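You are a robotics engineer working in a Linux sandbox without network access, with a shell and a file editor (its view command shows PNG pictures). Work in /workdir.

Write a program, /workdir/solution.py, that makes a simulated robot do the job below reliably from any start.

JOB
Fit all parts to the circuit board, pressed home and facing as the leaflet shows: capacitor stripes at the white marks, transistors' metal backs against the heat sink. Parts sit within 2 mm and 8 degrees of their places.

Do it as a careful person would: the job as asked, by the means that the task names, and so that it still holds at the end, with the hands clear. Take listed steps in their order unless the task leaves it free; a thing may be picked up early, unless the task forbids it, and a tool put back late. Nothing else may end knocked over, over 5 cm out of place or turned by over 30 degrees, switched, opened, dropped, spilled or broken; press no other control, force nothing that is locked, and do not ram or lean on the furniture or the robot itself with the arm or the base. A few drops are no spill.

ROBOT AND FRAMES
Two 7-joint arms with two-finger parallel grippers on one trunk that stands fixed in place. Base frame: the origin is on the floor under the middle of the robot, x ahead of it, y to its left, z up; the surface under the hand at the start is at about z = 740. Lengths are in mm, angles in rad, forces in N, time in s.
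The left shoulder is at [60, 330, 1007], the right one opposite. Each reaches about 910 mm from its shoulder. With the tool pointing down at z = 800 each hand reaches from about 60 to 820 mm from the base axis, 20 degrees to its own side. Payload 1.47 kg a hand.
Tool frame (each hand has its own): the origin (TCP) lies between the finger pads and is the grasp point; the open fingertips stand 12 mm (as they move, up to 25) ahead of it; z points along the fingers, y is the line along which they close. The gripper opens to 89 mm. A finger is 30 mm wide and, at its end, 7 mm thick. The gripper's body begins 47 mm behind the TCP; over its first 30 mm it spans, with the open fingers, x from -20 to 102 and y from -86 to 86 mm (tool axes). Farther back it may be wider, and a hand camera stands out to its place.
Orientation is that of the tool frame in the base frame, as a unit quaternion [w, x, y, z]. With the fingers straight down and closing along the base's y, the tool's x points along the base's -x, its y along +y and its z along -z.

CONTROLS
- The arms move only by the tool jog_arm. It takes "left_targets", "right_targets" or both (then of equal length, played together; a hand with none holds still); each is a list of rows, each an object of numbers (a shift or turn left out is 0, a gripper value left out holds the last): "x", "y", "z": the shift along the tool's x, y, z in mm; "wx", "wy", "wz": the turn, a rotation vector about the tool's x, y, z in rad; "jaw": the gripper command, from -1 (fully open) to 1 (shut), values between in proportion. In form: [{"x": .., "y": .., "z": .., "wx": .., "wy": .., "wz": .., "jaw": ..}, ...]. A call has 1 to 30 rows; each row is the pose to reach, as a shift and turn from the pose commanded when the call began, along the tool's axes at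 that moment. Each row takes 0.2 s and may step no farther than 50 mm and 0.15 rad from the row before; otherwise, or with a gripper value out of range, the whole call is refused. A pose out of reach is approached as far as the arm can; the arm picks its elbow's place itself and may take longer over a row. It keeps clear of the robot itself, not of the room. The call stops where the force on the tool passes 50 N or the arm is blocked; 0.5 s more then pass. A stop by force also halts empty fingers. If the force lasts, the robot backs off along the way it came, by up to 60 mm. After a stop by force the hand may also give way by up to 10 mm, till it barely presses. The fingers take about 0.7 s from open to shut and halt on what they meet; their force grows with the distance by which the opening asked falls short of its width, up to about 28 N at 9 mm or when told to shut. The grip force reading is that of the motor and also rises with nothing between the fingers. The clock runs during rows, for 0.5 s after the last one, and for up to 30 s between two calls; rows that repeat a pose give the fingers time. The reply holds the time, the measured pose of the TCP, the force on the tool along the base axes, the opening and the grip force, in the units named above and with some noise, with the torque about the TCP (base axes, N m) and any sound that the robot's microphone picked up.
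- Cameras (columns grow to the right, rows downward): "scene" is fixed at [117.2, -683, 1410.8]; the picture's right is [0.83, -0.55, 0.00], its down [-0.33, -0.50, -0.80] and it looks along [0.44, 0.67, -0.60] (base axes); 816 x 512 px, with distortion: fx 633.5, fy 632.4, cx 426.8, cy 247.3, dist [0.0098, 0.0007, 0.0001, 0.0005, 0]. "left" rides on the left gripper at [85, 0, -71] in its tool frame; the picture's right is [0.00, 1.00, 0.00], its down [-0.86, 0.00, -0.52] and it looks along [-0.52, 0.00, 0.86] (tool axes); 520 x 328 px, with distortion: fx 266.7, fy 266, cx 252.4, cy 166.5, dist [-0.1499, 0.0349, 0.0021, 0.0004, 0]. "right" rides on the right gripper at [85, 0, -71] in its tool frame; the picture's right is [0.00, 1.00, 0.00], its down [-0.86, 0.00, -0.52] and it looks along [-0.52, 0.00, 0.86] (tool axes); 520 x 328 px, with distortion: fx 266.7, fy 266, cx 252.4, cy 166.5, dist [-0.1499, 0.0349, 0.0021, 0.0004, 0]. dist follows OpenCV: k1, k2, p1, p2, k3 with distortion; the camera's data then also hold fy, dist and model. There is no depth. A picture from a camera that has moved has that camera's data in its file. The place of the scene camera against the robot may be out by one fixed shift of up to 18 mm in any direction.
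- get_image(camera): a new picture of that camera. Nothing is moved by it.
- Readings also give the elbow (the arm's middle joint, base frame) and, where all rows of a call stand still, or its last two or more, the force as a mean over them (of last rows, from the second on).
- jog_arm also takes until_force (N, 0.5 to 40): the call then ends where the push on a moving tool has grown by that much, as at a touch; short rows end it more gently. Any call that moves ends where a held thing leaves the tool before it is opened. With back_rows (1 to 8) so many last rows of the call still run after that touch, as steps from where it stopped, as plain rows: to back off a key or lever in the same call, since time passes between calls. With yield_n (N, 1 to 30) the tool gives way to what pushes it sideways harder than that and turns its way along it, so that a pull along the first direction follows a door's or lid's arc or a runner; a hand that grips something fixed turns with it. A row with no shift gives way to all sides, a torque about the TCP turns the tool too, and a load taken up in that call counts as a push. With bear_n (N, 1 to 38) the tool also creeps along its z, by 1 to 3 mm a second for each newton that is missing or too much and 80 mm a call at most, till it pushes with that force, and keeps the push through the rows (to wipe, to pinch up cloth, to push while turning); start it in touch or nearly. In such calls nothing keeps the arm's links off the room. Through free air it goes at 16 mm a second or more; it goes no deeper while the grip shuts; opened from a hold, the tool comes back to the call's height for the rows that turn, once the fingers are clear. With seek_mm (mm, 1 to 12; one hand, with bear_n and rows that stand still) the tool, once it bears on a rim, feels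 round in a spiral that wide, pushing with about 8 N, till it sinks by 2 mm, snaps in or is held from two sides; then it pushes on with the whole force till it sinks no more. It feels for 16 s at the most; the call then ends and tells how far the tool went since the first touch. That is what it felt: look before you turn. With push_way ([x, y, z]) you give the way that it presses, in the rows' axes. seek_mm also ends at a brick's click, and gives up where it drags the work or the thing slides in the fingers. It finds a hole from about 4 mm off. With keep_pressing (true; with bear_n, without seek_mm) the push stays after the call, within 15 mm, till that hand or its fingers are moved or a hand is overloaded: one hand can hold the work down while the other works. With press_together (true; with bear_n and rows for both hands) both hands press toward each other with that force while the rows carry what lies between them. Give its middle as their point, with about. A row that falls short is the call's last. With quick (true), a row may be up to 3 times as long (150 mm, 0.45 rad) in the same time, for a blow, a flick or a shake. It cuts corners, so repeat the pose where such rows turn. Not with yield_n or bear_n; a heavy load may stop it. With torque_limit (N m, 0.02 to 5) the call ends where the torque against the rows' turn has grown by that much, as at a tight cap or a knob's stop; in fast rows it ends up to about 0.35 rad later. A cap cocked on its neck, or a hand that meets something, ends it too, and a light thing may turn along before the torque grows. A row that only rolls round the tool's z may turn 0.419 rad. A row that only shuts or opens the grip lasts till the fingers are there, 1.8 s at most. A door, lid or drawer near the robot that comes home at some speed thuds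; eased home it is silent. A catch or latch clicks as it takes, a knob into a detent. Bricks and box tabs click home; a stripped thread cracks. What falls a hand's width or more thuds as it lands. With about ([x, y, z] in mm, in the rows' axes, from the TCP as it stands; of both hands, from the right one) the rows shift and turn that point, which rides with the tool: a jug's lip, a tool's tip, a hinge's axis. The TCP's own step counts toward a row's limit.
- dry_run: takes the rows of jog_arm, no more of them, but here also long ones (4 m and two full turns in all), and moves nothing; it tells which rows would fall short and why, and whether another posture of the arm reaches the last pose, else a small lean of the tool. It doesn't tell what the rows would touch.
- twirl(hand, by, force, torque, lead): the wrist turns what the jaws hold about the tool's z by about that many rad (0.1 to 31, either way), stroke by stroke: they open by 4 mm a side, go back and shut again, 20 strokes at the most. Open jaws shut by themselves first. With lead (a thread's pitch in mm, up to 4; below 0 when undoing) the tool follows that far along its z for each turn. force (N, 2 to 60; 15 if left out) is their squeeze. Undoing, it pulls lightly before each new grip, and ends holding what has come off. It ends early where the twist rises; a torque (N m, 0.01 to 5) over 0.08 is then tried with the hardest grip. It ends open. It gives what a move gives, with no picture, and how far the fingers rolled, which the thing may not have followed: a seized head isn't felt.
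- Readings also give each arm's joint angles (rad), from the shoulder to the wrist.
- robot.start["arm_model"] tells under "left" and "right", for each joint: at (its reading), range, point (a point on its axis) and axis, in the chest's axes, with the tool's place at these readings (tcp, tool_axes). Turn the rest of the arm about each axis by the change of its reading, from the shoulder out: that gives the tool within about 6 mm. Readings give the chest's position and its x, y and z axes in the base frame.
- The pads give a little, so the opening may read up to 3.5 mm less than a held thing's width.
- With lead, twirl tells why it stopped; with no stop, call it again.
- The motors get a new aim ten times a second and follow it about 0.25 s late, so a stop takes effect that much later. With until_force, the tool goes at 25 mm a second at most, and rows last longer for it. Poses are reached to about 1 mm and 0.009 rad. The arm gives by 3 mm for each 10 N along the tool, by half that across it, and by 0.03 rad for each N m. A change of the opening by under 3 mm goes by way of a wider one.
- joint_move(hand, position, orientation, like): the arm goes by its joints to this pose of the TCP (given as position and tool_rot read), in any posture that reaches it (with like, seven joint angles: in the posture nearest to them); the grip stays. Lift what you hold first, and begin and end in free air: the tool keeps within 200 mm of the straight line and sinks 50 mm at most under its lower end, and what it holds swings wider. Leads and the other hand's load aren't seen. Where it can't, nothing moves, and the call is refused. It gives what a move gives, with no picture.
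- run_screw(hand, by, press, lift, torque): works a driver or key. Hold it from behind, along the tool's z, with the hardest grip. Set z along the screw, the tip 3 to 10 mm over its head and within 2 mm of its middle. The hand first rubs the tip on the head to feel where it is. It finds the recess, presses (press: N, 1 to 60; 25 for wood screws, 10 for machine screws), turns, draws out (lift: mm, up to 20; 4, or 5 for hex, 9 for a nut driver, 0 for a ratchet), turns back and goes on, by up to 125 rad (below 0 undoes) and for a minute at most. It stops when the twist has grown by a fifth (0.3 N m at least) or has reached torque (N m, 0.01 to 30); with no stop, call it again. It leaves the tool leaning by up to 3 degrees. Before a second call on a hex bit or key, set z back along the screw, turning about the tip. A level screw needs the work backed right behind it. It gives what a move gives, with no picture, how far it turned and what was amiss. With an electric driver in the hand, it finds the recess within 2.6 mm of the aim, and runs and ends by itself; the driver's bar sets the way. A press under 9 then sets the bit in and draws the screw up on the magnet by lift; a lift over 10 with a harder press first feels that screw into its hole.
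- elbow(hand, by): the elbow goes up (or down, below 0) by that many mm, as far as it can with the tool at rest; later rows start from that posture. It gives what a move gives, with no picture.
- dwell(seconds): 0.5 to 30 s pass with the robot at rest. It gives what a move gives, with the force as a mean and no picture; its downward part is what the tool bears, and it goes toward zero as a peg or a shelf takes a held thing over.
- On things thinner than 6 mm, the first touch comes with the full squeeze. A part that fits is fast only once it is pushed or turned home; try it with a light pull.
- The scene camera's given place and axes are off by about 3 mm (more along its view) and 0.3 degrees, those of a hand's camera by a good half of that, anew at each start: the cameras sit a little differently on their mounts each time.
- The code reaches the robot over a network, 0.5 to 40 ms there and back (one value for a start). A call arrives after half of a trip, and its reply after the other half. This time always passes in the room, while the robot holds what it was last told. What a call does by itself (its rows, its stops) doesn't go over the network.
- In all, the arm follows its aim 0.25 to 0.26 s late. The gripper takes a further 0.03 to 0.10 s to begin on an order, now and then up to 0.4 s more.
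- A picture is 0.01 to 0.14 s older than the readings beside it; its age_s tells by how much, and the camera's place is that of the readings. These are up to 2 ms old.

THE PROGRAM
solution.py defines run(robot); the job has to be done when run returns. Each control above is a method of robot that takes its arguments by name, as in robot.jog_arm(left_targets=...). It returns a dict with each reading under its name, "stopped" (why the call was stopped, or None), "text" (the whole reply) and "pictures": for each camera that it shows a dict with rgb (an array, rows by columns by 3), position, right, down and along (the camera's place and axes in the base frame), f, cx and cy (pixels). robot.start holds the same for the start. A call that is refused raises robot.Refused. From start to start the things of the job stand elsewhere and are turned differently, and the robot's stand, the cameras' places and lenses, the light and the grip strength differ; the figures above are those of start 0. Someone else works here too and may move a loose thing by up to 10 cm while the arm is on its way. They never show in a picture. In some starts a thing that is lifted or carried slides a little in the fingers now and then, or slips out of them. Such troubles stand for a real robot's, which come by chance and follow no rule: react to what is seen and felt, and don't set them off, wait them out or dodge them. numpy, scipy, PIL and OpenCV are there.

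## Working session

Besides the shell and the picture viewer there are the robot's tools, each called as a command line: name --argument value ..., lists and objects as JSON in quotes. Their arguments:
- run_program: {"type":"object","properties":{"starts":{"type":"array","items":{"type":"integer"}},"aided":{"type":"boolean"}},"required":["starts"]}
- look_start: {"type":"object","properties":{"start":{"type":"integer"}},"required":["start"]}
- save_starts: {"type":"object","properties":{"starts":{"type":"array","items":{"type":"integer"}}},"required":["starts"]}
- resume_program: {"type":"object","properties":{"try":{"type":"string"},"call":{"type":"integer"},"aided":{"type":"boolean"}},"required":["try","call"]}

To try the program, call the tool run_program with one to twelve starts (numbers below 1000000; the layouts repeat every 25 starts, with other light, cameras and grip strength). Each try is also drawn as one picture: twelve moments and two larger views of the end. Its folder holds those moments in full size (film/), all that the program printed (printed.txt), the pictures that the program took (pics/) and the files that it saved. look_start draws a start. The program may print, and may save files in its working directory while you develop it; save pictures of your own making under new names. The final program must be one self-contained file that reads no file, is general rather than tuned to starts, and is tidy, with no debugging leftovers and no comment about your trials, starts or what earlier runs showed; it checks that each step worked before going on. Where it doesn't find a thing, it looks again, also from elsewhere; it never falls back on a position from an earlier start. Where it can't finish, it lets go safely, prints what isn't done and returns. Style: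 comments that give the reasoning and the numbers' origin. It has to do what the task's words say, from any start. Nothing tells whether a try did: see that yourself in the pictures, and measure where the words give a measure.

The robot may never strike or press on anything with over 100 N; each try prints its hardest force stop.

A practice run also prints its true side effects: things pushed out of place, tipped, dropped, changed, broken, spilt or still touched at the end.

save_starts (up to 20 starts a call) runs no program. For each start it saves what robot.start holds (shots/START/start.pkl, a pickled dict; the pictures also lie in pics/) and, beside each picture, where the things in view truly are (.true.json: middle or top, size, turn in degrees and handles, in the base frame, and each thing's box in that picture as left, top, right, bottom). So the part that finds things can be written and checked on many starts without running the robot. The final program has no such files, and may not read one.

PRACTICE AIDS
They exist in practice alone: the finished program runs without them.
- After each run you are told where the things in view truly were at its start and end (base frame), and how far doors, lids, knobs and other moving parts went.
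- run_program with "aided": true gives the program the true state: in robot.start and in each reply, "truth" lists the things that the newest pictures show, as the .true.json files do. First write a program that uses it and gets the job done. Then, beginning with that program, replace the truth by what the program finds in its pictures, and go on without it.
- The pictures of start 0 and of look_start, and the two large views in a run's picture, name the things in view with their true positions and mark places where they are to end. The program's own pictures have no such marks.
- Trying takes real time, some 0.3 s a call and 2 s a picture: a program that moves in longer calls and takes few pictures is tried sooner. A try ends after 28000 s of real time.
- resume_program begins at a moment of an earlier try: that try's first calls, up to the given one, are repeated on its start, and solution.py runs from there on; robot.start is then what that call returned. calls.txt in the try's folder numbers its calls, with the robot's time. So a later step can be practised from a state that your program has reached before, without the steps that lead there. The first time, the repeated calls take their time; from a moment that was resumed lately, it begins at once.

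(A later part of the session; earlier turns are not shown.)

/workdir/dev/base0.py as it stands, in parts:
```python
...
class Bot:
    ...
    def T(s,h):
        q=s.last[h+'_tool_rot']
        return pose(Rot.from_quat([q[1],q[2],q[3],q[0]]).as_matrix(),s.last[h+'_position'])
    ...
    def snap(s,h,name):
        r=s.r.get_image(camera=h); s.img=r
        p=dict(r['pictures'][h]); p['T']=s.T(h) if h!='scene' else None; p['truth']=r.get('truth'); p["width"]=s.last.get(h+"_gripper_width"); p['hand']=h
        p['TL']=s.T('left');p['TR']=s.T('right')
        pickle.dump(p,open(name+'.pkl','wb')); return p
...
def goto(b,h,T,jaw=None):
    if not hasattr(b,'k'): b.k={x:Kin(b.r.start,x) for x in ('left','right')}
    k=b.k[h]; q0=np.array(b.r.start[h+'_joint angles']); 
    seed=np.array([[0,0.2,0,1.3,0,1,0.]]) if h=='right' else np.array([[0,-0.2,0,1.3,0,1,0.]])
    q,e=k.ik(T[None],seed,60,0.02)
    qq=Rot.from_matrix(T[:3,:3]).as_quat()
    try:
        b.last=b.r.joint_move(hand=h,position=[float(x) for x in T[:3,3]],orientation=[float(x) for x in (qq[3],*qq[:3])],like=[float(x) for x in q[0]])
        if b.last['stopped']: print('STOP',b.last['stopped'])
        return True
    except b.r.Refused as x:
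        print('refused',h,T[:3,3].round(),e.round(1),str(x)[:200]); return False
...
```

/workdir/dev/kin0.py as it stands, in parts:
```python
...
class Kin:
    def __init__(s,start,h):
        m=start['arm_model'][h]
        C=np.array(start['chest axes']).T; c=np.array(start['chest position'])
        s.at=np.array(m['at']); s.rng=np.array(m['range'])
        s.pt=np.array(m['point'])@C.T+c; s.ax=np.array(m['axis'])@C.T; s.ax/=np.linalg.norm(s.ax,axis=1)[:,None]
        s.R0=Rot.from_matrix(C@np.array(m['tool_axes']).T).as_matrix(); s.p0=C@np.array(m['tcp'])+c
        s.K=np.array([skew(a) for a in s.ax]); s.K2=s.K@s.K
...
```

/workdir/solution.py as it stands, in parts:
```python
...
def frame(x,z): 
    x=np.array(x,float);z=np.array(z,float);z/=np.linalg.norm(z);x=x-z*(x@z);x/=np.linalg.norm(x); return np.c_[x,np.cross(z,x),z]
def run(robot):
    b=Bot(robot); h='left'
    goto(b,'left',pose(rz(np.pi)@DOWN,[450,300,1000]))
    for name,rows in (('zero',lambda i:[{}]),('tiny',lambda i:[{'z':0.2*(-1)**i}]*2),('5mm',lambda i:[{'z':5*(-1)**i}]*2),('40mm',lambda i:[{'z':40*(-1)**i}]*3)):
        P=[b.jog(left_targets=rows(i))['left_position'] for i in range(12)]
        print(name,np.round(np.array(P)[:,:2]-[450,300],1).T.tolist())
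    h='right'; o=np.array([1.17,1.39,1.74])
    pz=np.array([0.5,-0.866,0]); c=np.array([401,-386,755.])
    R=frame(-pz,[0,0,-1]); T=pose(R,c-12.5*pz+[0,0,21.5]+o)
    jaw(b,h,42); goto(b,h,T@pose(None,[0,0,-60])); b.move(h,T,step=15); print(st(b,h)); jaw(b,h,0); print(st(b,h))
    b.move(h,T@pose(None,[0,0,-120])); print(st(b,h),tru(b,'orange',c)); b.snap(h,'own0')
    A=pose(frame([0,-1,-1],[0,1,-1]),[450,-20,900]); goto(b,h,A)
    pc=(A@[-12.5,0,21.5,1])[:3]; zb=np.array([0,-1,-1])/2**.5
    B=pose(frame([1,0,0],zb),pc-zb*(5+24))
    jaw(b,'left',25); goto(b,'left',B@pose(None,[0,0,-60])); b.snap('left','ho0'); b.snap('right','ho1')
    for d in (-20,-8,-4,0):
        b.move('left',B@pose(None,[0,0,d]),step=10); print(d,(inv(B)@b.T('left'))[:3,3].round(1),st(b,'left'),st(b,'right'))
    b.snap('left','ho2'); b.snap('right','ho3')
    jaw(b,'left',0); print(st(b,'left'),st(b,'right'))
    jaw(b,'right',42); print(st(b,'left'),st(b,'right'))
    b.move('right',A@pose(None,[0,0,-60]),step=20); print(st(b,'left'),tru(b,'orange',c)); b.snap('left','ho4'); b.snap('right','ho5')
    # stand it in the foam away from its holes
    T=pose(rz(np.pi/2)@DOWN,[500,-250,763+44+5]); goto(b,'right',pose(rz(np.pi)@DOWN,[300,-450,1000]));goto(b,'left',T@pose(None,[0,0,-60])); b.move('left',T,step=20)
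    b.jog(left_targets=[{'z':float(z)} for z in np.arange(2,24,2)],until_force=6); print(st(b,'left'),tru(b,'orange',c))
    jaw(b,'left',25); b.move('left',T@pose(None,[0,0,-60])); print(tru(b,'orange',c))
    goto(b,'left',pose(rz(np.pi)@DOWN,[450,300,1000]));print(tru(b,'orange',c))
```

View /workdir/v/a.png

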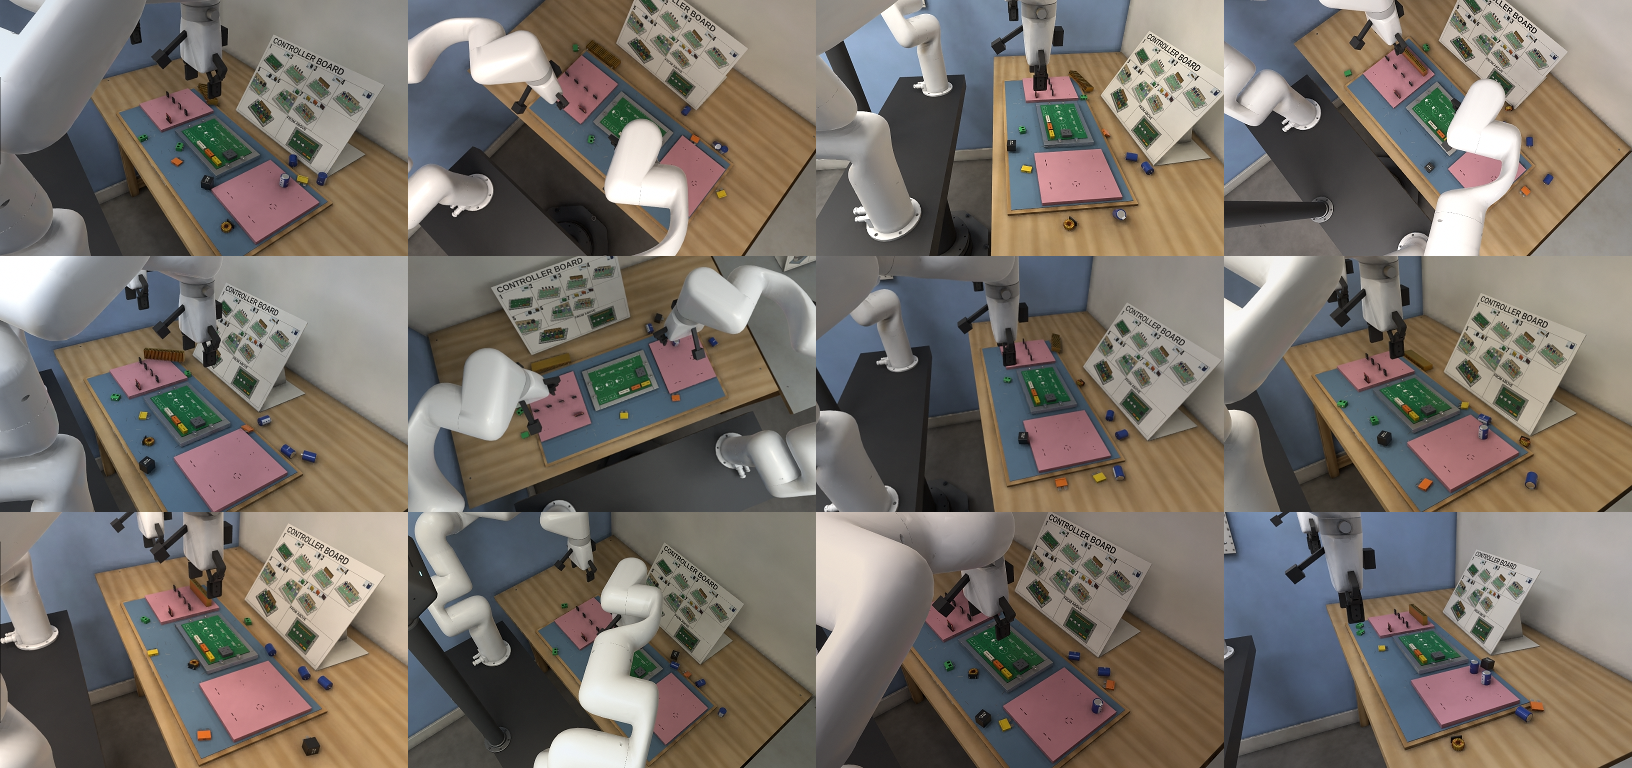

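```bash
mkdir -p /workdir/src; cd /workdir/src; cat > m0_geometry.py <<'E'
"""Fits the fourteen loose parts to the controller board, in the leaflet's order.

Each arm first calibrates its camera on the board's solder rings; from then on all is
reckoned in the board's frame (origin in the middle of its top face, x away from the
robot, y to the left, z up; mm and rad). Parts are found by fitting solid models to
several pictures. A part is picked up, measured in the fingers by the other hand's
camera, passed to the other hand if it is held the wrong way for fitting, pressed home
and looked at once more. Sizes and colours were measured in the hand cameras' pictures.
"""
import itertools

import cv2
import numpy as np
from scipy.spatial.transform import Rotation

cv2.setNumThreads(1)
inv = np.linalg.inv
norm = np.linalg.norm
rad = np.radians
X, Y, Z = np.eye(3)
DOWN = np.diag([-1.0, 1.0, -1.0])  # the tool's axes with the fingers straight down
RANDOM = np.random.default_rng(0)


class Setback(Exception):
    """A step did not work; the part has to be looked for again."""


# ---------------------------------------------------------------- geometry

def unit(v):
    v = np.asarray(v, float)
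    return v / (norm(v, axis=-1, keepdims=True) + 1e-12)


def turn(vector):
    """Rotation matrices from rotation vectors."""
    vector = np.array(vector, float)
    return Rotation.from_rotvec(vector.reshape(-1, 3)).as_matrix().reshape(vector.shape + (3,))


def angle(R):
    """By how much rotation matrices (or poses) turn."""
    return np.arccos(np.clip((R[..., 0, 0] + R[..., 1, 1] + R[..., 2, 2] - 1) / 2, -1, 1))


def pose(R=np.eye(3), p=(0, 0, 0)):
    """4 x 4 poses from rotations and positions; either may be a stack."""
    R, p = np.asarray(R, float), np.asarray(p, float)
    T = np.zeros(np.broadcast_shapes(R.shape[:-2], p.shape[:-1]) + (4, 4))
    T[..., :3, :3], T[..., :3, 3], T[..., 3, 3] = R, p, 1
    return T


def shift(p):
    return pose(p=p)


def apply(T, points):
    """Points of a pose's own frame, in the frame that the pose is given in."""
    points = np.asarray(points, float)
    place = T[..., :3, 3] if points.ndim == 1 else T[..., None, :3, 3]
    return points @ T[..., :3, :3].swapaxes(-1, -2) + place


def facing(z, x):
    """The rotation with this z axis and an x axis as near to x as can be."""
    z = unit(z)
    y = unit(np.cross(z, x))
    return np.stack([np.cross(y, z), y, z], -1)


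def compass(azimuth, elevation=0.0):
    azimuth, elevation = np.broadcast_arrays(azimuth, elevation)
    flat = np.cos(elevation)
    return np.stack([flat * np.cos(azimuth), flat * np.sin(azimuth), np.sin(elevation)], -1)


def box(x, y, z, stuff=0):
    """A box from its three ranges: a pose whose last row holds half sizes and a material."""
    ends = np.array([x, y, z], float)
    b = shift(ends.mean(1))
    b[3] = *abs(ends[:, 1] - ends[:, 0]) / 2, stuff
    return b


def placed(T, boxes):
    """Boxes moved by a pose, or by each of a stack of poses."""
    out = np.empty(np.broadcast_shapes(T.shape[:-2] + (1, 4, 4), boxes.shape))
    out[..., :3, :] = T[..., None, :3, :3] @ boxes[..., :3, :]
    out[..., :3, 3] += T[..., None, :3, 3]
    out[..., 3, :] = boxes[..., 3, :]
    return out


def gaps(A, B, far=30.0):
    """For each set of boxes in the stack A, its least gap to the boxes B (up to far).

    B is one set or a stack like A. The gap is the widest one along the fifteen
    separating axes: never more than the true distance, and below 0 on overlap.
    """
    if len(A) > 200:  # in portions, to keep the memory small
        return np.concatenate([gaps(A[k:k + 200], B if B.ndim == 3 else B[k:k + 200], far)
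                               for k in range(0, len(A), 200)])
    least = np.full(len(A), float(far))
    span_a, span_b = ((abs(S[..., :3, :3]) @ S[..., 3, :3, None])[..., 0] for S in (A, B))
    near = True
    for k in range(3):
        apart = abs(A[..., :, None, k, 3] - B[..., None, :, k, 3])
        near = near & (apart - span_a[..., :, None, k] - span_b[..., None, :, k] < far)
    n, i, j = np.nonzero(near)
    a, b = A[n, i], B[j] if B.ndim == 3 else B[n, j]
    C = a[:, :3, :3].swapaxes(1, 2) @ b[:, :3, :3]
    t = (b[:, None, :3, 3] - a[:, None, :3, 3]) @ a[:, :3, :3]
    own, other = np.broadcast_to(np.eye(3), C.shape), C.swapaxes(1, 2)
    crossed = unit(np.cross(own[:, :, None], other[:, None]).reshape(-1, 9, 3) + 1e-7)
    axes = np.concatenate([own, other, crossed], 1)
    wide = (abs(axes @ t.swapaxes(1, 2)) - abs(axes) @ a[:, 3, :3, None]
            - abs(axes @ C) @ b[:, 3, :3, None])
    np.minimum.at(least, n, wide.max((1, 2)))
    return least


def cast(eye, rays, boxes):
    """How far unit rays from eye go till they meet a box, and that box's material."""
    depth = np.full(len(rays), np.inf, np.float32)
    stuff = np.zeros(len(rays), int)
    for b in boxes:
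        to, reach = b[:3, 3] - eye, norm(b[3, :3])
        k = np.flatnonzero(rays @ to > np.sqrt(to @ to - reach ** 2)) \
            if to @ to > reach ** 2 else np.arange(len(rays))
        slope = 1 / (b[:3, :3].T @ rays[k].T + 1e-9)
        middle, half = (to @ b[:3, :3])[:, None] * slope, b[3, :3, None] * abs(slope)
        enter, leave = (middle - half).max(0), (middle + half).min(0)
        hit = (enter < leave) & (enter > 0) & (enter < depth[k])
        depth[k[hit]], stuff[k[hit]] = enter[hit], b[3, 3]
    return depth, stuff


def gauss_newton(residuals, x, rounds=4):
    for _ in range(rounds):
        r = residuals(x)
        J = np.array([(residuals(x + 1e-3 * e) - r) / 1e-3 for e in np.eye(len(x))]).T
        x = x - np.linalg.lstsq(J, r, rcond=None)[0]
    return x
E
cat > m1_bench.py <<'E'


# ---------------------------------------------------------------- the bench

(UNKNOWN, WOOD, MAT, FOAM, PCB, BLACK, METAL, WHITE, BLUE, GREEN, RED, YELLOW, ORANGE,
 COPPER, GOLD, PRINT, FINGER) = range(17)

TABLE_HEIGHT = 740.0  # in the base frame, from the task
TABLE, MAT_TOP, FOAM_TOP = -28.6, -17.6, -5.6  # heights against the board's top face
FOAM_PADS = [np.array([-10.0, y, FOAM_TOP]) for y in (248, -248)]

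BENCH = np.array([
    box((-600, 600), (-900, 900), (-90, TABLE), WOOD),
    box((-205, 135), (-360, 360), (-40, MAT_TOP - 0.5), WOOD),  # the tray under the mat
    box((-195, 125), (-350, 350), (-40, MAT_TOP), MAT),
    box((-115, 95), (153, 343), (-40, FOAM_TOP), FOAM),
    box((-115, 95), (-343, -153), (-40, FOAM_TOP), FOAM),
    box((-80, 80), (-124, 124), (-40, -0.1), METAL),  # the fixture
    box((-65, 65), (-105, 105), (-40, 0), PCB),
    box((-33, 31), (102, 122), (-40, 6), METAL),  # its clamps
    box((-33, 31), (-122, -102), (-40, 6), METAL),
    box((-18, 14), (-98, -66), (-5, 10.5), METAL),  # the relay's socket
    box((-55.5, -44.5), (-18, 22), (-5, 8.5), WHITE),  # the card's slot
    box((-56.5, -43.5), (-60.5, -27.5), (-5, 10.5), ORANGE),  # the fuse holders
    box((-56.5, -43.5), (-99.5, -66.5), (-5, 10.5), YELLOW)])

# The solder rings (x, y, outer radius): heat sink, transistors, capacitors, choke, terminals.
RINGS = np.array([(52, y, 3.0) for y in (64, -64)]
                 + [(38.35, y + d, 2.1) for y in (54, 18, -18, -54) for d in (5.45, 0, -5.45)]
                 + [(-2, y + d, 2.2) for y in (80, 40, 0) for d in (5, -5)]
                 + [(-2, -40 + d, 2.3) for d in (8, -8)]
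                 + [(-52, y + d, 2.3) for y in (84, 48) for d in (6.5, -6.5)])
RING_POINTS = RINGS * [1, 1, 0]

# The leaflet is a sheet 420 wide that leans back by 30 degrees from its foot.
LEAFLET_LEAN = turn(rad(30) * Y)
LEAFLET = np.concatenate([placed(pose(LEAFLET_LEAN), box((0, 5), (-210, 210), (0, 310), WHITE)[None]),
                          box((0, 190), (-210, 210), (0, 2), WHITE)[None]])


def support(points):
    """The height of the bench under these points."""
    under = (abs(points[..., None, :2] - BENCH[:, :2, 3]) < BENCH[:, 3, :2]).all(-1)
    return np.where(under, BENCH[:, 2, 3] + BENCH[:, 3, 2], TABLE).max(-1)
E
cat > m3_picture.py <<'E'


# ---------------------------------------------------------------- pictures

class Picture:
    """A hand camera's picture, with the hands as they stood when it was taken."""

    def __init__(self, shot, arm):
        self.arm, self.shot, self.rgb = arm, shot, shot["rgb"]
        axes = Rotation.from_matrix(np.c_[shot["right"], shot["down"], shot["along"]])
        self.reported = pose(axes.as_matrix(), shot["position"])
        self.hands = np.concatenate([placed(arm.tool, hand_boxes(arm.width)[:FINGER_BOXES]),
                                     placed(arm.other.tool, hand_boxes(arm.other.width))])

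    @property
    def eye(self):
        return inv(self.arm.base) @ self.reported @ self.arm.mount

    def project(self, points, eye=None):
        """Pixels of points, by OpenCV's lens model; far outside for what is out of view."""
        eye = self.eye if eye is None else eye
        c = (points - eye[:3, 3]) @ eye[:3, :3]
        depth = np.maximum(c[..., 2], 1e-3)
        x, y = c[..., 0] / depth, c[..., 1] / depth
        r = np.minimum(x * x + y * y, 3)
        s = self.shot
        k1, k2, p1, p2, k3 = s["dist"]
        g = 1 + r * (k1 + r * (k2 + r * k3))
        u = s["cx"] + s["f"] * (x * g + 2 * p1 * x * y + p2 * (r + 2 * x * x))
        v = s["cy"] + s["fy"] * (y * g + p1 * (r + 2 * y * y) + 2 * p2 * x * y)
        return np.where(r[..., None] < 3, np.stack([u, v], -1), -1000)

    def sample(self, points, how=cv2.INTER_CUBIC):
        """The colours at a grid of points, and which of the points are in the picture."""
        at = self.project(points).astype(np.float32)
        inside = ((at > 1) & (at < np.array(self.rgb.shape[1::-1]) - 2)).all(-1)
        return cv2.remap(self.rgb, at, None, how, borderMode=cv2.BORDER_REPLICATE), inside

    def in_sight(self, points, boxes=()):
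        """Which points are in the picture and hidden neither by a hand nor by these boxes."""
        flat, eye = points.reshape(-1, 3), self.eye[:3, 3]
        depth, _ = cast(eye, unit(flat - eye), [*self.hands, *boxes])
        at = self.project(flat)
        inside = ((at > 1) & (at < np.array(self.rgb.shape[1::-1]) - 2)).all(-1)
        return (inside & (depth > norm(flat - eye, axis=1))).reshape(points.shape[:-1])


def level_grid(centre, xs, ys):
    """Points of a level plane: rows go along y, columns along x."""
    return np.asarray(centre, float) + xs[None, :, None] * X + ys[:, None, None] * Y


def colour_features(rgb):
    """Log brightness, and the logs of red and blue against green, which shade leaves alone.

    The 10 grey levels added keep the grain of dark pixels from looking like colour.
    """
    log = np.log(np.asarray(rgb, np.float32) + 10)
    return np.stack([log.mean(-1), log[..., 0] - log[..., 1], log[..., 2] - log[..., 1]], -1)


def rough_board_poses(picture):
    """Poses of the green patches that have the bare board's size, 130 x 210, nearest first."""
    xs, ys = np.arange(200, 1000, 2.0), np.arange(-500, 500, 2.0)
    rgb, inside = picture.sample(level_grid((0, 0, 0), xs, ys), cv2.INTER_LINEAR)
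    f = colour_features(rgb)
    green = (inside & (f[..., 1] < -0.15) & (f[..., 2] < -0.04)).astype(np.uint8)
    green = cv2.morphologyEx(green, cv2.MORPH_CLOSE, np.ones((3, 3), np.uint8))
    green = cv2.morphologyEx(green, cv2.MORPH_OPEN, np.ones((3, 3), np.uint8))
    found = []
    for outline in cv2.findContours(green, cv2.RETR_EXTERNAL, cv2.CHAIN_APPROX_SIMPLE)[0]:
        (i, j), sides, degrees = cv2.minAreaRect(outline)
        if abs(2 * np.sort(sides) - [130, 210]).max() < 30:
            yaw = rad((degrees + 45) % 90 - 45)
            found.append(pose(turn(yaw * Z), (xs[0] + 2 * i, ys[0] + 2 * j, 0)))
    return sorted(found, key=lambda T: T[0, 3])


def ring_pattern_shift(picture, reach=16):
    """Where the pattern of all rings lies against its expected place, to half a mm."""
    steps = np.arange(-115, 115, 0.5)
    grey = picture.sample(level_grid((0, 0, 0), steps, steps))[0][..., ::2].mean(2).astype(np.uint8)
    bright = np.clip(grey.astype(np.float32) - cv2.medianBlur(grey, 21), 0, 40)
    pattern = np.zeros_like(bright)
    for x, y, r in RINGS:
        d = np.hypot(steps[None] - x, steps[:, None] - y) / r
        pattern += np.select([d < 0.5, d < 1, d < 1.4], [-1, 1, -0.5]).astype(np.float32)
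    m = 2 * reach
    i, j = cv2.minMaxLoc(cv2.matchTemplate(bright, pattern[m:-m, m:-m], cv2.TM_CCORR))[3]
    return np.array([i - m, j - m, 0]) / 2


def find_rings(picture, offset, reach):
    """Indices and pixels of the rings that are seen within reach of their expected places."""
    step, indices, pixels = 0.125, [], []
    for k in np.flatnonzero(picture.in_sight(RING_POINTS + offset)):
        r, centre = RINGS[k, 2], RING_POINTS[k] + offset
        near, wide = np.arange(-r - 0.5, r + 0.51, step), np.arange(-r - 0.5 - reach, r + 0.51 + reach, step)
        d = np.hypot(*np.meshgrid(near, near))
        ring = cv2.GaussianBlur((0.25 + 0.75 * (d < r) - (d < r / 2)).astype(np.float32), (0, 0), 0.3 / step)
        grey = picture.sample(level_grid(centre, wide, wide))[0][..., ::2].mean(2, dtype=np.float32)
        match = cv2.matchTemplate(grey, ring, cv2.TM_CCOEFF_NORMED)
        _, best, _, (i, j) = cv2.minMaxLoc(match)
        if best > 0.65 and 0 < min(i, j) and max(i, j) < len(match) - 1:
            di, dj = ((a - c) / (2 * (a + c - 2 * best) - 1e-9)
                      for a, _, c in (match[j, i - 1:i + 2], match[j - 1:j + 2, i]))
            indices.append(k)
            pixels.append(picture.project(centre + np.array([i + di, j + dj, 0]) * step - reach * (X + Y)))
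    return np.array(indices, int), np.array(pixels).reshape(-1, 2)


def calibrate(arm, pictures):
    """Fits the camera's place on its mount and the board's pose to the rings in the pictures.

    Returns the number of pictures that agree with the result. Angles are scaled by the
    200 mm viewing distance, so that all ten unknowns are in mm.
    """
    base, mount = arm.base, arm.mount

    def poses(x):
        return base @ pose(turn(x[3] / 200 * Z), x[:3]), mount @ pose(turn(x[7:] / 200), x[4:7])

    def errors(x):
        b, m = poses(x)
        return [p.project(RING_POINTS[k], inv(b) @ p.reported @ m) - at for p, k, at in seen]

    def residuals(x):
        return np.r_[np.concatenate(errors(x)).ravel() * weights, 0.05 * x]

    x, seen = np.zeros(10), []
    for reach in (2.0, 1.5):
        seen = [(p, *find_rings(p, ring_pattern_shift(p) if reach == 2 else 0, reach)) for p in pictures]
        seen = [s for s in seen if len(s[1]) >= 6]
        if not seen:
            return 0
        weights = 1.0
        for _ in range(4):
            x = gauss_newton(residuals, x, 2)
            weights = 1 / np.hypot(1, np.concatenate(errors(x)).ravel() / 0.5)
        arm.set_frames(*poses(x))
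    return sum(np.median(norm(e, axis=1)) < 0.8 for e in errors(x))


def find_leaflet(pictures):
    """The pose of the leaflet's foot: pale paper just inside its outline, wood just outside."""
    foot, side = np.linspace(-200, 200, 21), np.linspace(15, 120, 8)
    inner = [(0, y, 5) for y in foot] + [(0, s * 205, z) for s in (1, -1) for z in side]
    outer = [(0, y, -6) for y in foot] + [(0, s * 217, z) for s in (1, -1) for z in side]
    points = np.array(inner + outer) @ LEAFLET_LEAN.T
    signs = np.repeat([1.0, -1.0], len(inner))
    maps = []
    for p in pictures:
        f = colour_features(cv2.blur(p.rgb, (3, 3)))
        paper = np.clip((0.3 - abs(f[..., 1]) - abs(f[..., 2])) / 0.1, -1, 1)
        maps.append(paper * (f[..., 0] > np.median(f[..., 0]) - 0.6))  # the dark fingers say nothing

    def poses(x):
        return pose(turn(x[:, 2:] / 200 * Z), np.c_[x[:, :2], np.full(len(x), TABLE)])

    def score(x):
        at = apply(poses(x), points)
        return sum(cv2.remap(m, p.project(at).astype(np.float32), None, cv2.INTER_LINEAR) @ signs
                   for p, m in zip(pictures, maps))

    x = RANDOM.uniform((140, -300, -70), (400, 300, 70), (4000, 3))
    for spread in (25, 12, 6, 3, 1.5):
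        best = x[np.argsort(-score(x))[:30]]
        x = np.r_[best, np.repeat(best, 15, 0) + RANDOM.normal(0, spread, (450, 3)) * (0.5, 2, 0.7)]
    scores = score(x)
    return poses(x)[scores.argmax()], scores.max() / len(points)
E
cat > m5_arm.py <<'E'


# ---------------------------------------------------------------- hands and arms

OPEN = 89.0  # the widest opening, from the task
CAMERA = np.array([85.0, 0, -71])  # its place and view in the tool frame, from the task
CAMERA_VIEW = unit([-0.5165, 0, 0.8563])
PAD_HALF = 15.5  # half a finger's width
FINGER_BOXES = 8  # so many of the hand's boxes are fingers and their links


def tip(width):
    """How far the fingertips stand ahead of the TCP: they swing on links 55 mm long."""
    return np.sqrt(55.0 ** 2 - (35.5 - (OPEN - np.minimum(width, OPEN)) / 2) ** 2) - 30


def hand_boxes(width, opened=None):
    """The hand in its tool frame; with opened, all that the fingers sweep between the two."""
    inner, outer, end = width / 2, (opened or width) / 2, tip(width)
    back = tip(opened or width) - 41
    fingers = [box((-x, x), (s * a, s * b), z, FINGER) for x, a, b, z in (
        (PAD_HALF, inner, outer + 6.5, (back, end)),  # pad
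        (8.5, inner + 6.5, outer + 14, (back, end - 8)),  # rib
        (14, inner, outer + 32, (back - 13, end - 41)),  # knuckle
        (14, 0, max(57, outer + 45), (-70, back - 13))) for s in (1, -1)]
    return np.array(fingers + [
        box((-26, 34), (-54, 54), (-80, -42)), box((-38, 40), (-54, 54), (-155, -70)),  # body
        box((-58, -30), (-25, 25), (-122, -80)),  # plug
        box((72, 113), (-16, 16), (-100, -62), FINGER), box((30, 95), (-8, 8), (-145, -88), FINGER),  # camera
        box((-46, 46), (-46, 46), (-300, -150))])  # wrist


def limb(a, b, radius):
    """Boxes round the stretches from a to b."""
    T = pose(facing(b - a, Z + 0.01 * X), (a + b) / 2)
    T[:, 3, :2], T[:, 3, 2], T[:, 3, 3] = radius, norm(b - a, axis=1) / 2 + 0.7 * radius, UNKNOWN
    return T


class Arm:
    """One arm: its kinematics, what it holds and its ways of moving."""

    def __init__(self, cell, side):
        self.cell, self.side = cell, side
        self.sign = 1 if side == "left" else -1
        self.other = None
        self.held = None  # the part in the fingers
        self.grip = None  # its pose in the tool frame
        self.parked = False
        self.model = cell.robot.start["arm_model"][side]
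        self.zero, self.range = np.array(self.model["at"]), np.array(self.model["range"])
        self.set_frames(shift((0, 0, TABLE_HEIGHT - TABLE)), np.eye(4))

    def set_frames(self, base, mount):
        """base: the board's pose in this arm's readings; mount: the camera's true pose against its given one."""
        self.base, self.mount = base, mount
        start, m = self.cell.robot.start, self.model
        chest = inv(base) @ pose(np.array(start["chest axes"]).T, start["chest position"])
        self.points = apply(chest, m["point"])
        self.axes = unit(np.array(m["axis"]) @ chest[:3, :3].T)
        self.tool_at_zero = chest @ pose(Rotation.from_matrix(np.array(m["tool_axes"]).T).as_matrix(), m["tcp"])
        self.shoulder = self.points[1]

    def reading(self, name):
        return self.cell.readings[f"{self.side}_{name}"]

    @property
    def tool(self):
        w, *xyz = self.reading("tool_rot")
        return inv(self.base) @ pose(Rotation.from_quat([*xyz, w]).as_matrix(), self.reading("position"))

    @property
    def width(self):
        return self.reading("gripper_width")

    @property
    def joints(self):
        return np.array(self.reading("joint angles"))

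    def forward(self, q):
        """Tool poses, and the joints' points and axes, for a stack of joint angles."""
        R, t = np.tile(np.eye(3), (len(q), 1, 1)), np.zeros((len(q), 3))
        points, axes = np.empty((2, len(q), 7, 3))
        for j, d in enumerate((q - self.zero).T[..., None, None]):
            points[:, j], axes[:, j] = R @ self.points[j] + t, R @ self.axes[j]
            K = np.cross(np.eye(3), self.axes[j])
            R = R @ (np.eye(3) + np.sin(d) * K + (1 - np.cos(d)) * (K @ K))
            t = points[:, j] - R @ self.points[j]
        return pose(R, t) @ self.tool_at_zero, points, axes

    def solve(self, T, rounds=22):
        """Joint angles for tool poses, elbow up, and how awkward they are (inf: out of reach).

        Damped least squares; the spare freedom keeps the upper arm's twist near 0.
        """
        wrist = apply(T, (0, 0, -250)) - self.shoulder
        q = np.tile([0, 0.2, 0, 1.3, 0, 1.0, 0], (len(T), 1))
        heading = np.arctan2(wrist[:, 1], wrist[:, 0])
        q[:, 0] = heading * self.axes[0, 2]
        cost = np.full(len(T), np.inf)
        live = np.flatnonzero(norm(wrist, axis=1) < 760)
        if not len(live):
            return q, cost
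        goal, a = T[live], q[live]
        now, _, axes = self.forward(a)
        roll = now[:, :3, :3].swapaxes(1, 2) @ goal[:, :3, :3]
        a[:, 6] += (np.arctan2(roll[:, 1, 0] - roll[:, 0, 1], roll[:, 0, 0] + roll[:, 1, 1])
                    * (axes[:, 6] * now[:, :3, 2]).sum(1))
        for k in range(rounds):
            now, points, axes = self.forward(a)
            error = np.c_[(goal - now)[:, :3, 3] / 300,
                          np.cross(now[:, :3, :3], goal[:, :3, :3], axis=1).sum(2) / 2]
            Jt = np.concatenate([np.cross(axes, now[:, None, :3, 3] - points) / 300, axes], 2)
            J = Jt.swapaxes(1, 2)
            wish = np.zeros_like(a)
            wish[:, 2] = -0.5 * a[:, 2] * (k < rounds - 4)
            step = wish + (Jt @ np.linalg.solve(J @ Jt + 1e-3 * np.eye(6),
                                                error[..., None] - J @ wish[..., None]))[..., 0]
            a += step * np.minimum(1, 0.6 / (abs(step).max(1, keepdims=True) + 1e-9))
            a[:, :6] = np.clip(a[:, :6], self.range[:6, 0] + 0.1, self.range[:6, 1] - 0.1)
        a[:, 6] = (a[:, 6] + np.pi) % (2 * np.pi) - np.pi
        # The elbow is all but straight at 0.65, the wrist's axes line up at 0, the roll ends at 3.05.
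        good = ((norm(error, axis=1) < 0.004) & (angle(inv(now) @ goal) < 0.1)
                & (a[:, 3] > 0.68) & (abs(a[:, 6]) < 2.92))
        awkward = (3 * np.maximum(0, 0.95 - a[:, 3]) + 4 * np.maximum(0, 0.4 - abs(a[:, 5]))
                   + np.maximum(0, abs(a[:, 6]) - 2.5) + 0.5 * np.maximum(0, abs(a[:, 4]) - 1.6)
                   + 2 * np.maximum(0, a[:, 5] - 2.4) + abs(a[:, 2]))
        q[live], cost[live] = a, np.where(good, awkward, np.inf)
        return q, cost

    def links(self, q):
        """Boxes round the upper arm, the elbow, the forearm and the wrist's motor."""
        _, p, axes = self.forward(q)
        along = axes[:, 4] * np.sign(((p[:, 4] - p[:, 3]) * axes[:, 4]).sum(1, keepdims=True))
        bend = p[:, 4] - 340 * along
        return np.stack([limb(p[:, 1], p[:, 2], 62), limb(p[:, 3], bend, 58), limb(bend, p[:, 4], 50),
                         limb(p[:, 4] - 35 * axes[:, 5], p[:, 4] + 35 * axes[:, 5], 48)], 1)

    def load(self):
        """The hand and what it holds, in the tool frame."""
        boxes = hand_boxes(self.width)
        return np.concatenate([boxes, placed(self.grip, self.held.kind.boxes)]) if self.held else boxes

    def body(self, q, T=None, load=None):
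        """All boxes of the arm in these postures."""
        T = self.forward(q)[0] if T is None else T
        return np.concatenate([placed(T, self.load() if load is None else load), self.links(q)], 1)

    def body_now(self):
        return self.body(self.joints[None], self.tool[None])[0]

    def obstacles(self):
        return np.concatenate([self.cell.obstacles(), self.other.body_now()])

    def photograph(self):
        return Picture(self.cell.robot.get_image(camera=self.side)["pictures"][self.side], self)

    def jog(self, rows, **guards):
        self.parked = False
        return self.cell.command("jog_arm", **{f"{self.side}_targets": rows}, **guards)

    def set_width(self, width):
        self.jog([{"jaw": float(np.clip(1 - 2 * width / OPEN, -1, 1))}])

    def slide(self, T, step=25.0, rest=1, **guards):
        """Goes straight to a pose by steps of so many mm a row; returns why it stopped early, or None."""
        D = inv(self.tool) @ T
        whole = np.r_[D[:3, 3], Rotation.from_matrix(D[:3, :3]).as_rotvec()]
        n = int(np.clip(np.ceil(max(norm(whole[:3]) / step, norm(whole[3:]) / 0.12)), 1, 30 - rest))
        rows = [dict(zip(("x", "y", "z", "wx", "wy", "wz"), map(float, whole * min(1, (k + 1) / n))))
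                for k in range(n + rest)]
        return self.jog(rows, **guards)["stopped"]

    def nudge(self, by, **options):
        """Slides by a shift along the board's axes."""
        return self.slide(shift(by) @ self.tool, **options)

    def path_is_free(self, a, b, obstacles):
        """Whether the joints may go evenly from a to b, also by joint_move's own limits."""
        s = np.linspace(0, 1, 6 + int(8 * abs(a - b).max()))[:, None]
        q = a + s * (b - a)
        T = self.forward(q)[0]
        p = T[:, :3, 3]
        if norm(p - p[0] - s * (p[-1] - p[0]), axis=1).max() > 180 or p[:, 2].min() < p[[0, -1], 2].min() - 40:
            return False
        room = gaps(self.body(q, T), obstacles)
        ends = np.where(s[:, 0] < 0.5, room[0], room[-1])
        return bool((room >= np.minimum(20, ends - 2 + 40 * np.minimum(s, 1 - s)[:, 0])).all())

    def travel(self, T):
        """Goes to a pose through free air, by way of higher poses where the direct way is not clear."""
        def raised(P):
            return shift(110 * Z + 60 * unit((self.shoulder - P[:3, 3]) * (1, 1, 0))) @ P

        stops = np.array([self.tool, T, raised(self.tool), raised(T), self.rest_pose(), self.rest_pose(True)])
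        q, cost = self.solve(stops)
        q[0], obstacles, known = self.joints, self.obstacles(), {}
        if np.isinf(cost[1]):
            raise Setback("a pose is out of reach")

        def free(leg):
            if leg not in known:
                known[leg] = np.isfinite(cost[leg[1]]) and self.path_is_free(q[leg[0]], q[leg[1]], obstacles)
            return known[leg]

        at = 0
        for vias in ([], [3], [2], [2, 3], [5], [5, 3], [2, 5], [2, 5, 3], [4], [4, 3], [2, 4], [2, 4, 3],
                     [4, 5], [2, 4, 5, 3]):
            legs = list(itertools.pairwise([at] + [v for v in vias if v != at] + [1]))
            if not all(map(free, legs)):
                continue
            for leg in legs:
                if not self.swing(stops[leg[1]], q[leg[1]]):
                    known[leg] = False
                    break
                at = leg[1]
            if at == 1:
                return
        raise Setback("no free way for the arm")

    def swing(self, T, q):
        """One joint_move; False if the robot refuses it."""
        T = self.base @ T
        *xyz, w = Rotation.from_matrix(T[:3, :3]).as_quat()
        self.parked = False
        try:
            reply = self.cell.command("joint_move", hand=self.side, position=T[:3, 3].tolist(),
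                                      orientation=[float(c) for c in (w, *xyz)], like=q.tolist())
        except self.cell.robot.Refused:
            return False
        if reply["stopped"]:
            raise Setback(f"the arm was stopped on its way: {reply['stopped']}")
        return True

    def rest_pose(self, ahead=False):
        """High up beside the arm's own shoulder, or ahead of it; the wrist's roll is in mid-range."""
        place = (400, self.sign * 270, 1020) if ahead else (300, self.sign * 430, 1020)
        return inv(self.base) @ pose(turn(np.pi * Z) @ DOWN, place)

    def park(self):
        if not self.parked:
            self.travel(self.rest_pose())
            self.parked = True

    def viewpoints(self, target, distance, obstacles, leans=(0, 20, 40)):
        """Reachable, free tool poses whose camera looks at target: poses, view directions, joints, costs."""
        tilts = [rad(a) * compass(t) for a in leans for t in (rad(np.arange(0, 360, 45)) if a else [0])]
        R = (turn(tilts)[:, None] @ turn(rad(np.arange(0, 360, 30))[:, None] * Z) @ DOWN).reshape(-1, 3, 3)
        views = R @ CAMERA_VIEW
        T = pose(R, target - distance * views - R @ CAMERA)
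        keep = (views[:, 2] < -0.6) & (gaps(placed(T, hand_boxes(OPEN)), obstacles) > 22)
        T, views = T[keep], views[keep]
        q, cost = self.solve(T)
        keep = np.isfinite(cost) & (gaps(self.links(q), obstacles) > 25)
        return T[keep], views[keep], q[keep], (cost + np.arccos(np.clip(-T[:, 2, 2], -1, 1)))[keep]

    def photograph_from(self, poses, q):
        """Pictures from these poses, always going on to the nearest one; unreachable ones are left out."""
        if self.width < OPEN - 5:
            self.set_width(OPEN)
        todo, pictures = list(range(len(poses))), []
        while todo:
            k = min(todo, key=lambda k: abs(q[k] - self.joints).max())
            todo.remove(k)
            try:
                self.travel(poses[k])
            except Setback:
                continue
            pictures.append(self.photograph())
        return pictures


def spread_out(features, cost, count, taken=(), enough=1.0):
    """Indices of cheap candidates whose features differ from each other's and from those taken."""
    chosen, taken = [], list(taken)
    for _ in range(min(count, len(cost))):
        apart = np.min([norm(features - t, axis=1) for t in taken] + [np.full(len(cost), enough)], 0)
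        chosen.append(int(np.argmax(apart - 0.25 * cost)))
        taken.append(features[chosen[-1]])
    return chosen
E
cat > m6_cell.py <<'E'


# ---------------------------------------------------------------- the workplace

class Cell:
    """The robot, and all that is known about the things on the bench."""

    def __init__(self, robot):
        self.robot, self.readings = robot, robot.start
        self.left, self.right = self.arms = [Arm(self, "left"), Arm(self, "right")]
        self.left.other, self.right.other = self.right, self.left
        self.parts = []
        # Till the leaflet is found, the hands keep above the bench and out of its far half.
        self.bench = box((200, 1200), (-900, 900), (-90, 60))[None]
        self.leaflet = box((660, 1200), (-900, 900), (0, 260))[None]

    def command(self, name, **arguments):
        self.readings = getattr(self.robot, name)(**arguments)
        return self.readings

    def fixed(self):
        """The bench, the leaflet and the scene camera."""
        camera = apply(inv(self.right.base), self.robot.start["pictures"]["scene"]["position"])
        return np.concatenate([self.bench, self.leaflet, box(*(camera[:, None] + [-40, 40]))[None]])

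    def obstacles(self, but=None):
        held = [arm.held for arm in self.arms]
        return np.concatenate([self.fixed()] + [p.boxes() for p in self.parts if p is not but and p not in held])

    def nearer_arm(self, point):
        return min(self.arms, key=lambda arm: norm(point - arm.shoulder))

    def find_board(self):
        """Looks from above till the board shows, and takes its frame for both arms."""
        for x, y, lean in ((420, 0, -12), (420, -150, 0), (420, 150, 0), (330, 0, -25), (520, 0, -20)):
            arm = self.left if y > 0 else self.right
            arm.other.park()
            # The camera is on the robot's side of the hand, so that it looks down and ahead.
            T = pose(turn(-rad(lean) * Y) @ DOWN, (x, y, 320))
            for picture in arm.photograph_from([T], arm.solve(T[None])[0]):
                for board in rough_board_poses(picture)[:1]:
                    for a in self.arms:
                        a.set_frames(a.base @ board, a.mount)
                    self.bench = np.concatenate([BENCH, box((-200, 200), (-450, 450), (-30, 45))[None]])
                    self.leaflet = placed(shift((170, 0, TABLE)), LEAFLET * [[1] * 4, [1] * 4, [1] * 4, [1, 3, 1, 1]])
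                    return arm
        raise Setback("the circuit board was not found")

    def calibrate(self, arm):
        """Five views of the board with the wrist turned far apart fix the camera's place on the hand."""
        arm.other.park()
        pictures, taken = [], []
        for count in (5, 3, 3):
            T, views, q, cost = arm.viewpoints(np.zeros(3), 215, arm.obstacles(), (0, 15, 30))
            features = np.c_[T[:, :3, 0], 1.5 * views]
            k = spread_out(features, cost - 3 * views[:, 2] ** 2, count, taken, 2.0)
            taken += list(features[k])
            pictures += arm.photograph_from(T[k], q[k])
            if calibrate(arm, pictures) >= 4:
                return pictures
        raise Setback(f"the {arm.side} camera could not be calibrated on the board")

    def overview(self, arm, places, distance=300):
        """A picture of each place, each from another side than the ones before."""
        arm.other.park()
        poses, joints, taken = [], [], []
        for x, y in places:
            T, views, q, cost = arm.viewpoints(np.array([x, y, MAT_TOP]), distance, arm.obstacles(), (0, 20))
            for k in spread_out(views, cost - 4 * views[:, 2] ** 2, 1, taken[-2:], 0.6):
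                poses.append(T[k])
                joints.append(q[k])
                taken.append(views[k])
        return arm.photograph_from(poses, joints)
E
cat > /workdir/dev/build.py <<'E'
import sys,glob
src=''.join(open(f).read() for f in sorted(glob.glob('/workdir/src/m*.py')))
open('/workdir/dev/lib.py','w').write(src)
extra=''.join(open('/workdir/dev/'+f).read() for f in sys.argv[1:])
open('/workdir/solution.py','w').write(src+extra)
E
cat > /workdir/dev/x_collect.py <<'E'

import pickle,time
def run(robot):
    t0=time.time(); cell=Cell(robot); truth={}
    oc=cell.command
    log=open('log.txt','w')
    def cmd(name,**k):
        try: r=oc(name,**k)
        except robot.Refused as e: print('refused',str(e)[:150],file=log,flush=True); raise
        print(name,r['time_s'],k.get('hand'),r['stopped'],file=log,flush=True)
        return r
    cell.command=cmd
    gi=robot.get_image
    def photo(self):
        r=gi(camera=self.side); p=Picture(r['pictures'][self.side],self); p.truth=r.get('truth',[]); p.tool=self.tool
        for t in p.truth: 
            if not any(u['name']==t['name'] and norm(np.array(u['centre'])-t['centre'])<8 for u in truth.values()): truth[len(truth)]=t
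        return p
    Arm.photograph=photo
    def pack(ps): return [dict(shot=p.shot,side=p.arm.side,hands=p.hands,tool=p.tool,truth=p.truth) for p in ps]
    first=cell.find_board(); out={'cal':[],'sur':[],'close':[]}; sur=[]
    for arm in (first,first.other):
        out['cal']+=pack(cell.calibrate(arm)); s=arm.sign
        sur+=cell.overview(arm,[(-120,s*90),(-110,s*340),(0,s*260),(120,s*360),(150,s*110)])
    out['sur']=pack(sur)
    T,sc=find_leaflet(sur); print('leaflet',T[:3,3].round(),np.degrees(np.arctan2(T[1,0],T[0,0])).round(1),round(sc,2),'t',cell.readings['time_s'],'base',cell.left.base[:3,3].round(1),cell.right.base[:3,3].round(1))
    cell.leaflet=placed(T,LEAFLET); cell.bench=np.concatenate([BENCH,box((-200,200),(-450,450),(-30,10))[None]])
    out['leaflet']=T; out['frames']={a.side:(a.base,a.mount) for a in cell.arms}
    b0=np.r_[np.round(cell.right.base[:2,3]/50-[.9,.22])*50+[45,11],768.6]; out['b0']=b0
    things=[t for t in truth.values() if any(w in t['name'] for w in ('capac','choke','sink','card','fuse','transistor','relay','terminal'))]
    out['truth']=list(truth.values())
    pickle.dump(out,open('data.pkl','wb'))
    for t in sorted(things,key=lambda t:-t['centre'][1]):
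        c=np.array(t['centre'])-b0
        if 'transistor' in t['name'] and abs(c[1]-253)>30: continue
        arm=cell.nearer_arm(c); arm.other.park()
        P,views,q,cost=arm.viewpoints(c,215 if 'sink' in t['name'] else 175,arm.obstacles())
        k=spread_out(views,cost,3)
        ps=arm.photograph_from(P[k],q[k]); out['close'].append((t,pack(ps)))
        if len(ps)<3: print('few',t['name'],len(ps),len(P))
    pickle.dump(out,open('data.pkl','wb'))
    print(len(things),'things; sim',cell.readings['time_s'],'real',round(time.time()-t0),'cpu',round(time.process_time()))
E
cd /workdir; python3 dev/build.py x_collect.py; python3 - <<'E'
import sys,pickle,time; sys.path.insert(0,'/workdir/dev')
from lib import *
class R: start=pickle.load(open('/workdir/shots/5/start.pkl','rb'))
c=Cell(R); a=c.right
print(a.tool.round(1), a.forward(a.joints[None])[0].round(1))
T=np.array([pose(turn(rad(12)*Y)@DOWN,(420,0,320)),a.rest_pose(),a.rest_pose(True)]); print(a.solve(T), T[0,:3,:3]@CAMERA_VIEW)
t=time.time(); r=a.viewpoints(np.array([500,-200,0.]),215,a.obstacles()); print(len(r[0]),time.time()-t)
for s in range(25):
    R.start=pickle.load(open(f'/workdir/shots/{s}/start.pkl','rb')); c=Cell(R)
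    print(s,[ (a.path_is_free(a.joints,a.solve(a.rest_pose()[None])[0][0],a.obstacles()), gaps(a.body_now()[None],a.obstacles())[0].round()) for a in c.arms],end=' ')
E
```

```text
[[  -1.     0.     0.   371. ]
 [   0.     1.     0.  -125.2]
 [   0.     0.    -1.   314.8]
 [   0.     0.     0.     1. ]] [[[  -1.    -0.    -0.   371.1]
  [  -0.     1.    -0.  -124.8]
  [   0.    -0.    -1.   314.5]
  [   0.     0.     0.     1. ]]]
(array([[ 6.73770272e-01,  1.85624564e-01,  8.85029429e-05,
         1.44457172e+00,  1.30918283e-01,  1.67502201e+00,
        -2.46441749e+00],
       [-3.95543183e-01, -7.72991904e-01,  3.74657694e-06,
         2.52814567e+00,  3.45331117e-05,  1.38642658e+00,
        -3.95240381e-01],
       [ 1.74186733e-01, -4.53155780e-01, -6.59954255e-07,
         2.32233361e+00,  3.77144896e-05,  1.27240252e+00,
         1.74498104e-01]]), array([8.85029429e-05, 3.74657694e-06, 6.59954255e-07])) [ 0.32717487  0.         -0.94496381]
37 0.0520632266998291
0 [(True, np.float64(30.0)), (True, np.float64(30.0))] 1 [(True, np.float64(30.0)), (True, np.float64(30.0))] 2 [(True, np.float64(30.0)), (True, np.float64(30.0))] 3 [(True, np.float64(30.0)), (True, np.float64(30.0))] 4 [(True, np.float64(30.0)), (True, np.float64(30.0))] 5 [(True, np.float64(30.0)), (True, np.float64(30.0))] 6 [(True, np.float64(30.0)), (True, np.float64(30.0))] 7 [(True, np.float64(30.0)), (True, np.float64(30.0))] 8 [(True, np.float64(30.0)), (True, np.float64(30.0))] 9 [(True, np.float64(30.0)), (True, np.float64(30.0))] 10 [(True, np.float64(30.0)), (True, np.float64(30.0))] 11 [(True, np.float64(30.0)), (True, np.float64(30.0))] 12 [(True, np.float64(30.0)), (True, np.float64(30.0))] 13 [(True, np.float64(30.0)), (True, np.float64(30.0))] 14 [(True, np.float64(30.0)), (True, np.float64(30.0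))] 15 [(True, np.float64(30.0)), (True, np.float64(30.0))] 16 [(True, np.float64(30.0)), (True, np.float64(30.0))] 17 [(True, np.float64(30.0)), (True, np.float64(30.0))] 18 [(True, np.float64(30.0)), (True, np.float64(30.0))] 19 [(True, np.float64(30.0)), (True, np.float64(30.0))] 20 [(True, np.float64(30.0)), (True, np.float64(30.0))] 21 [(True, np.float64(30.0)), (True, np.float64(30.0))] 22 [(True, np.float64(30.0)), (True, np.float64(30.0))] 23 [(True, np.float64(30.0)), (True, np.float64(30.0))] 24 [(True, np.float64(30.0)), (True, np.float64(30.0))] 
```

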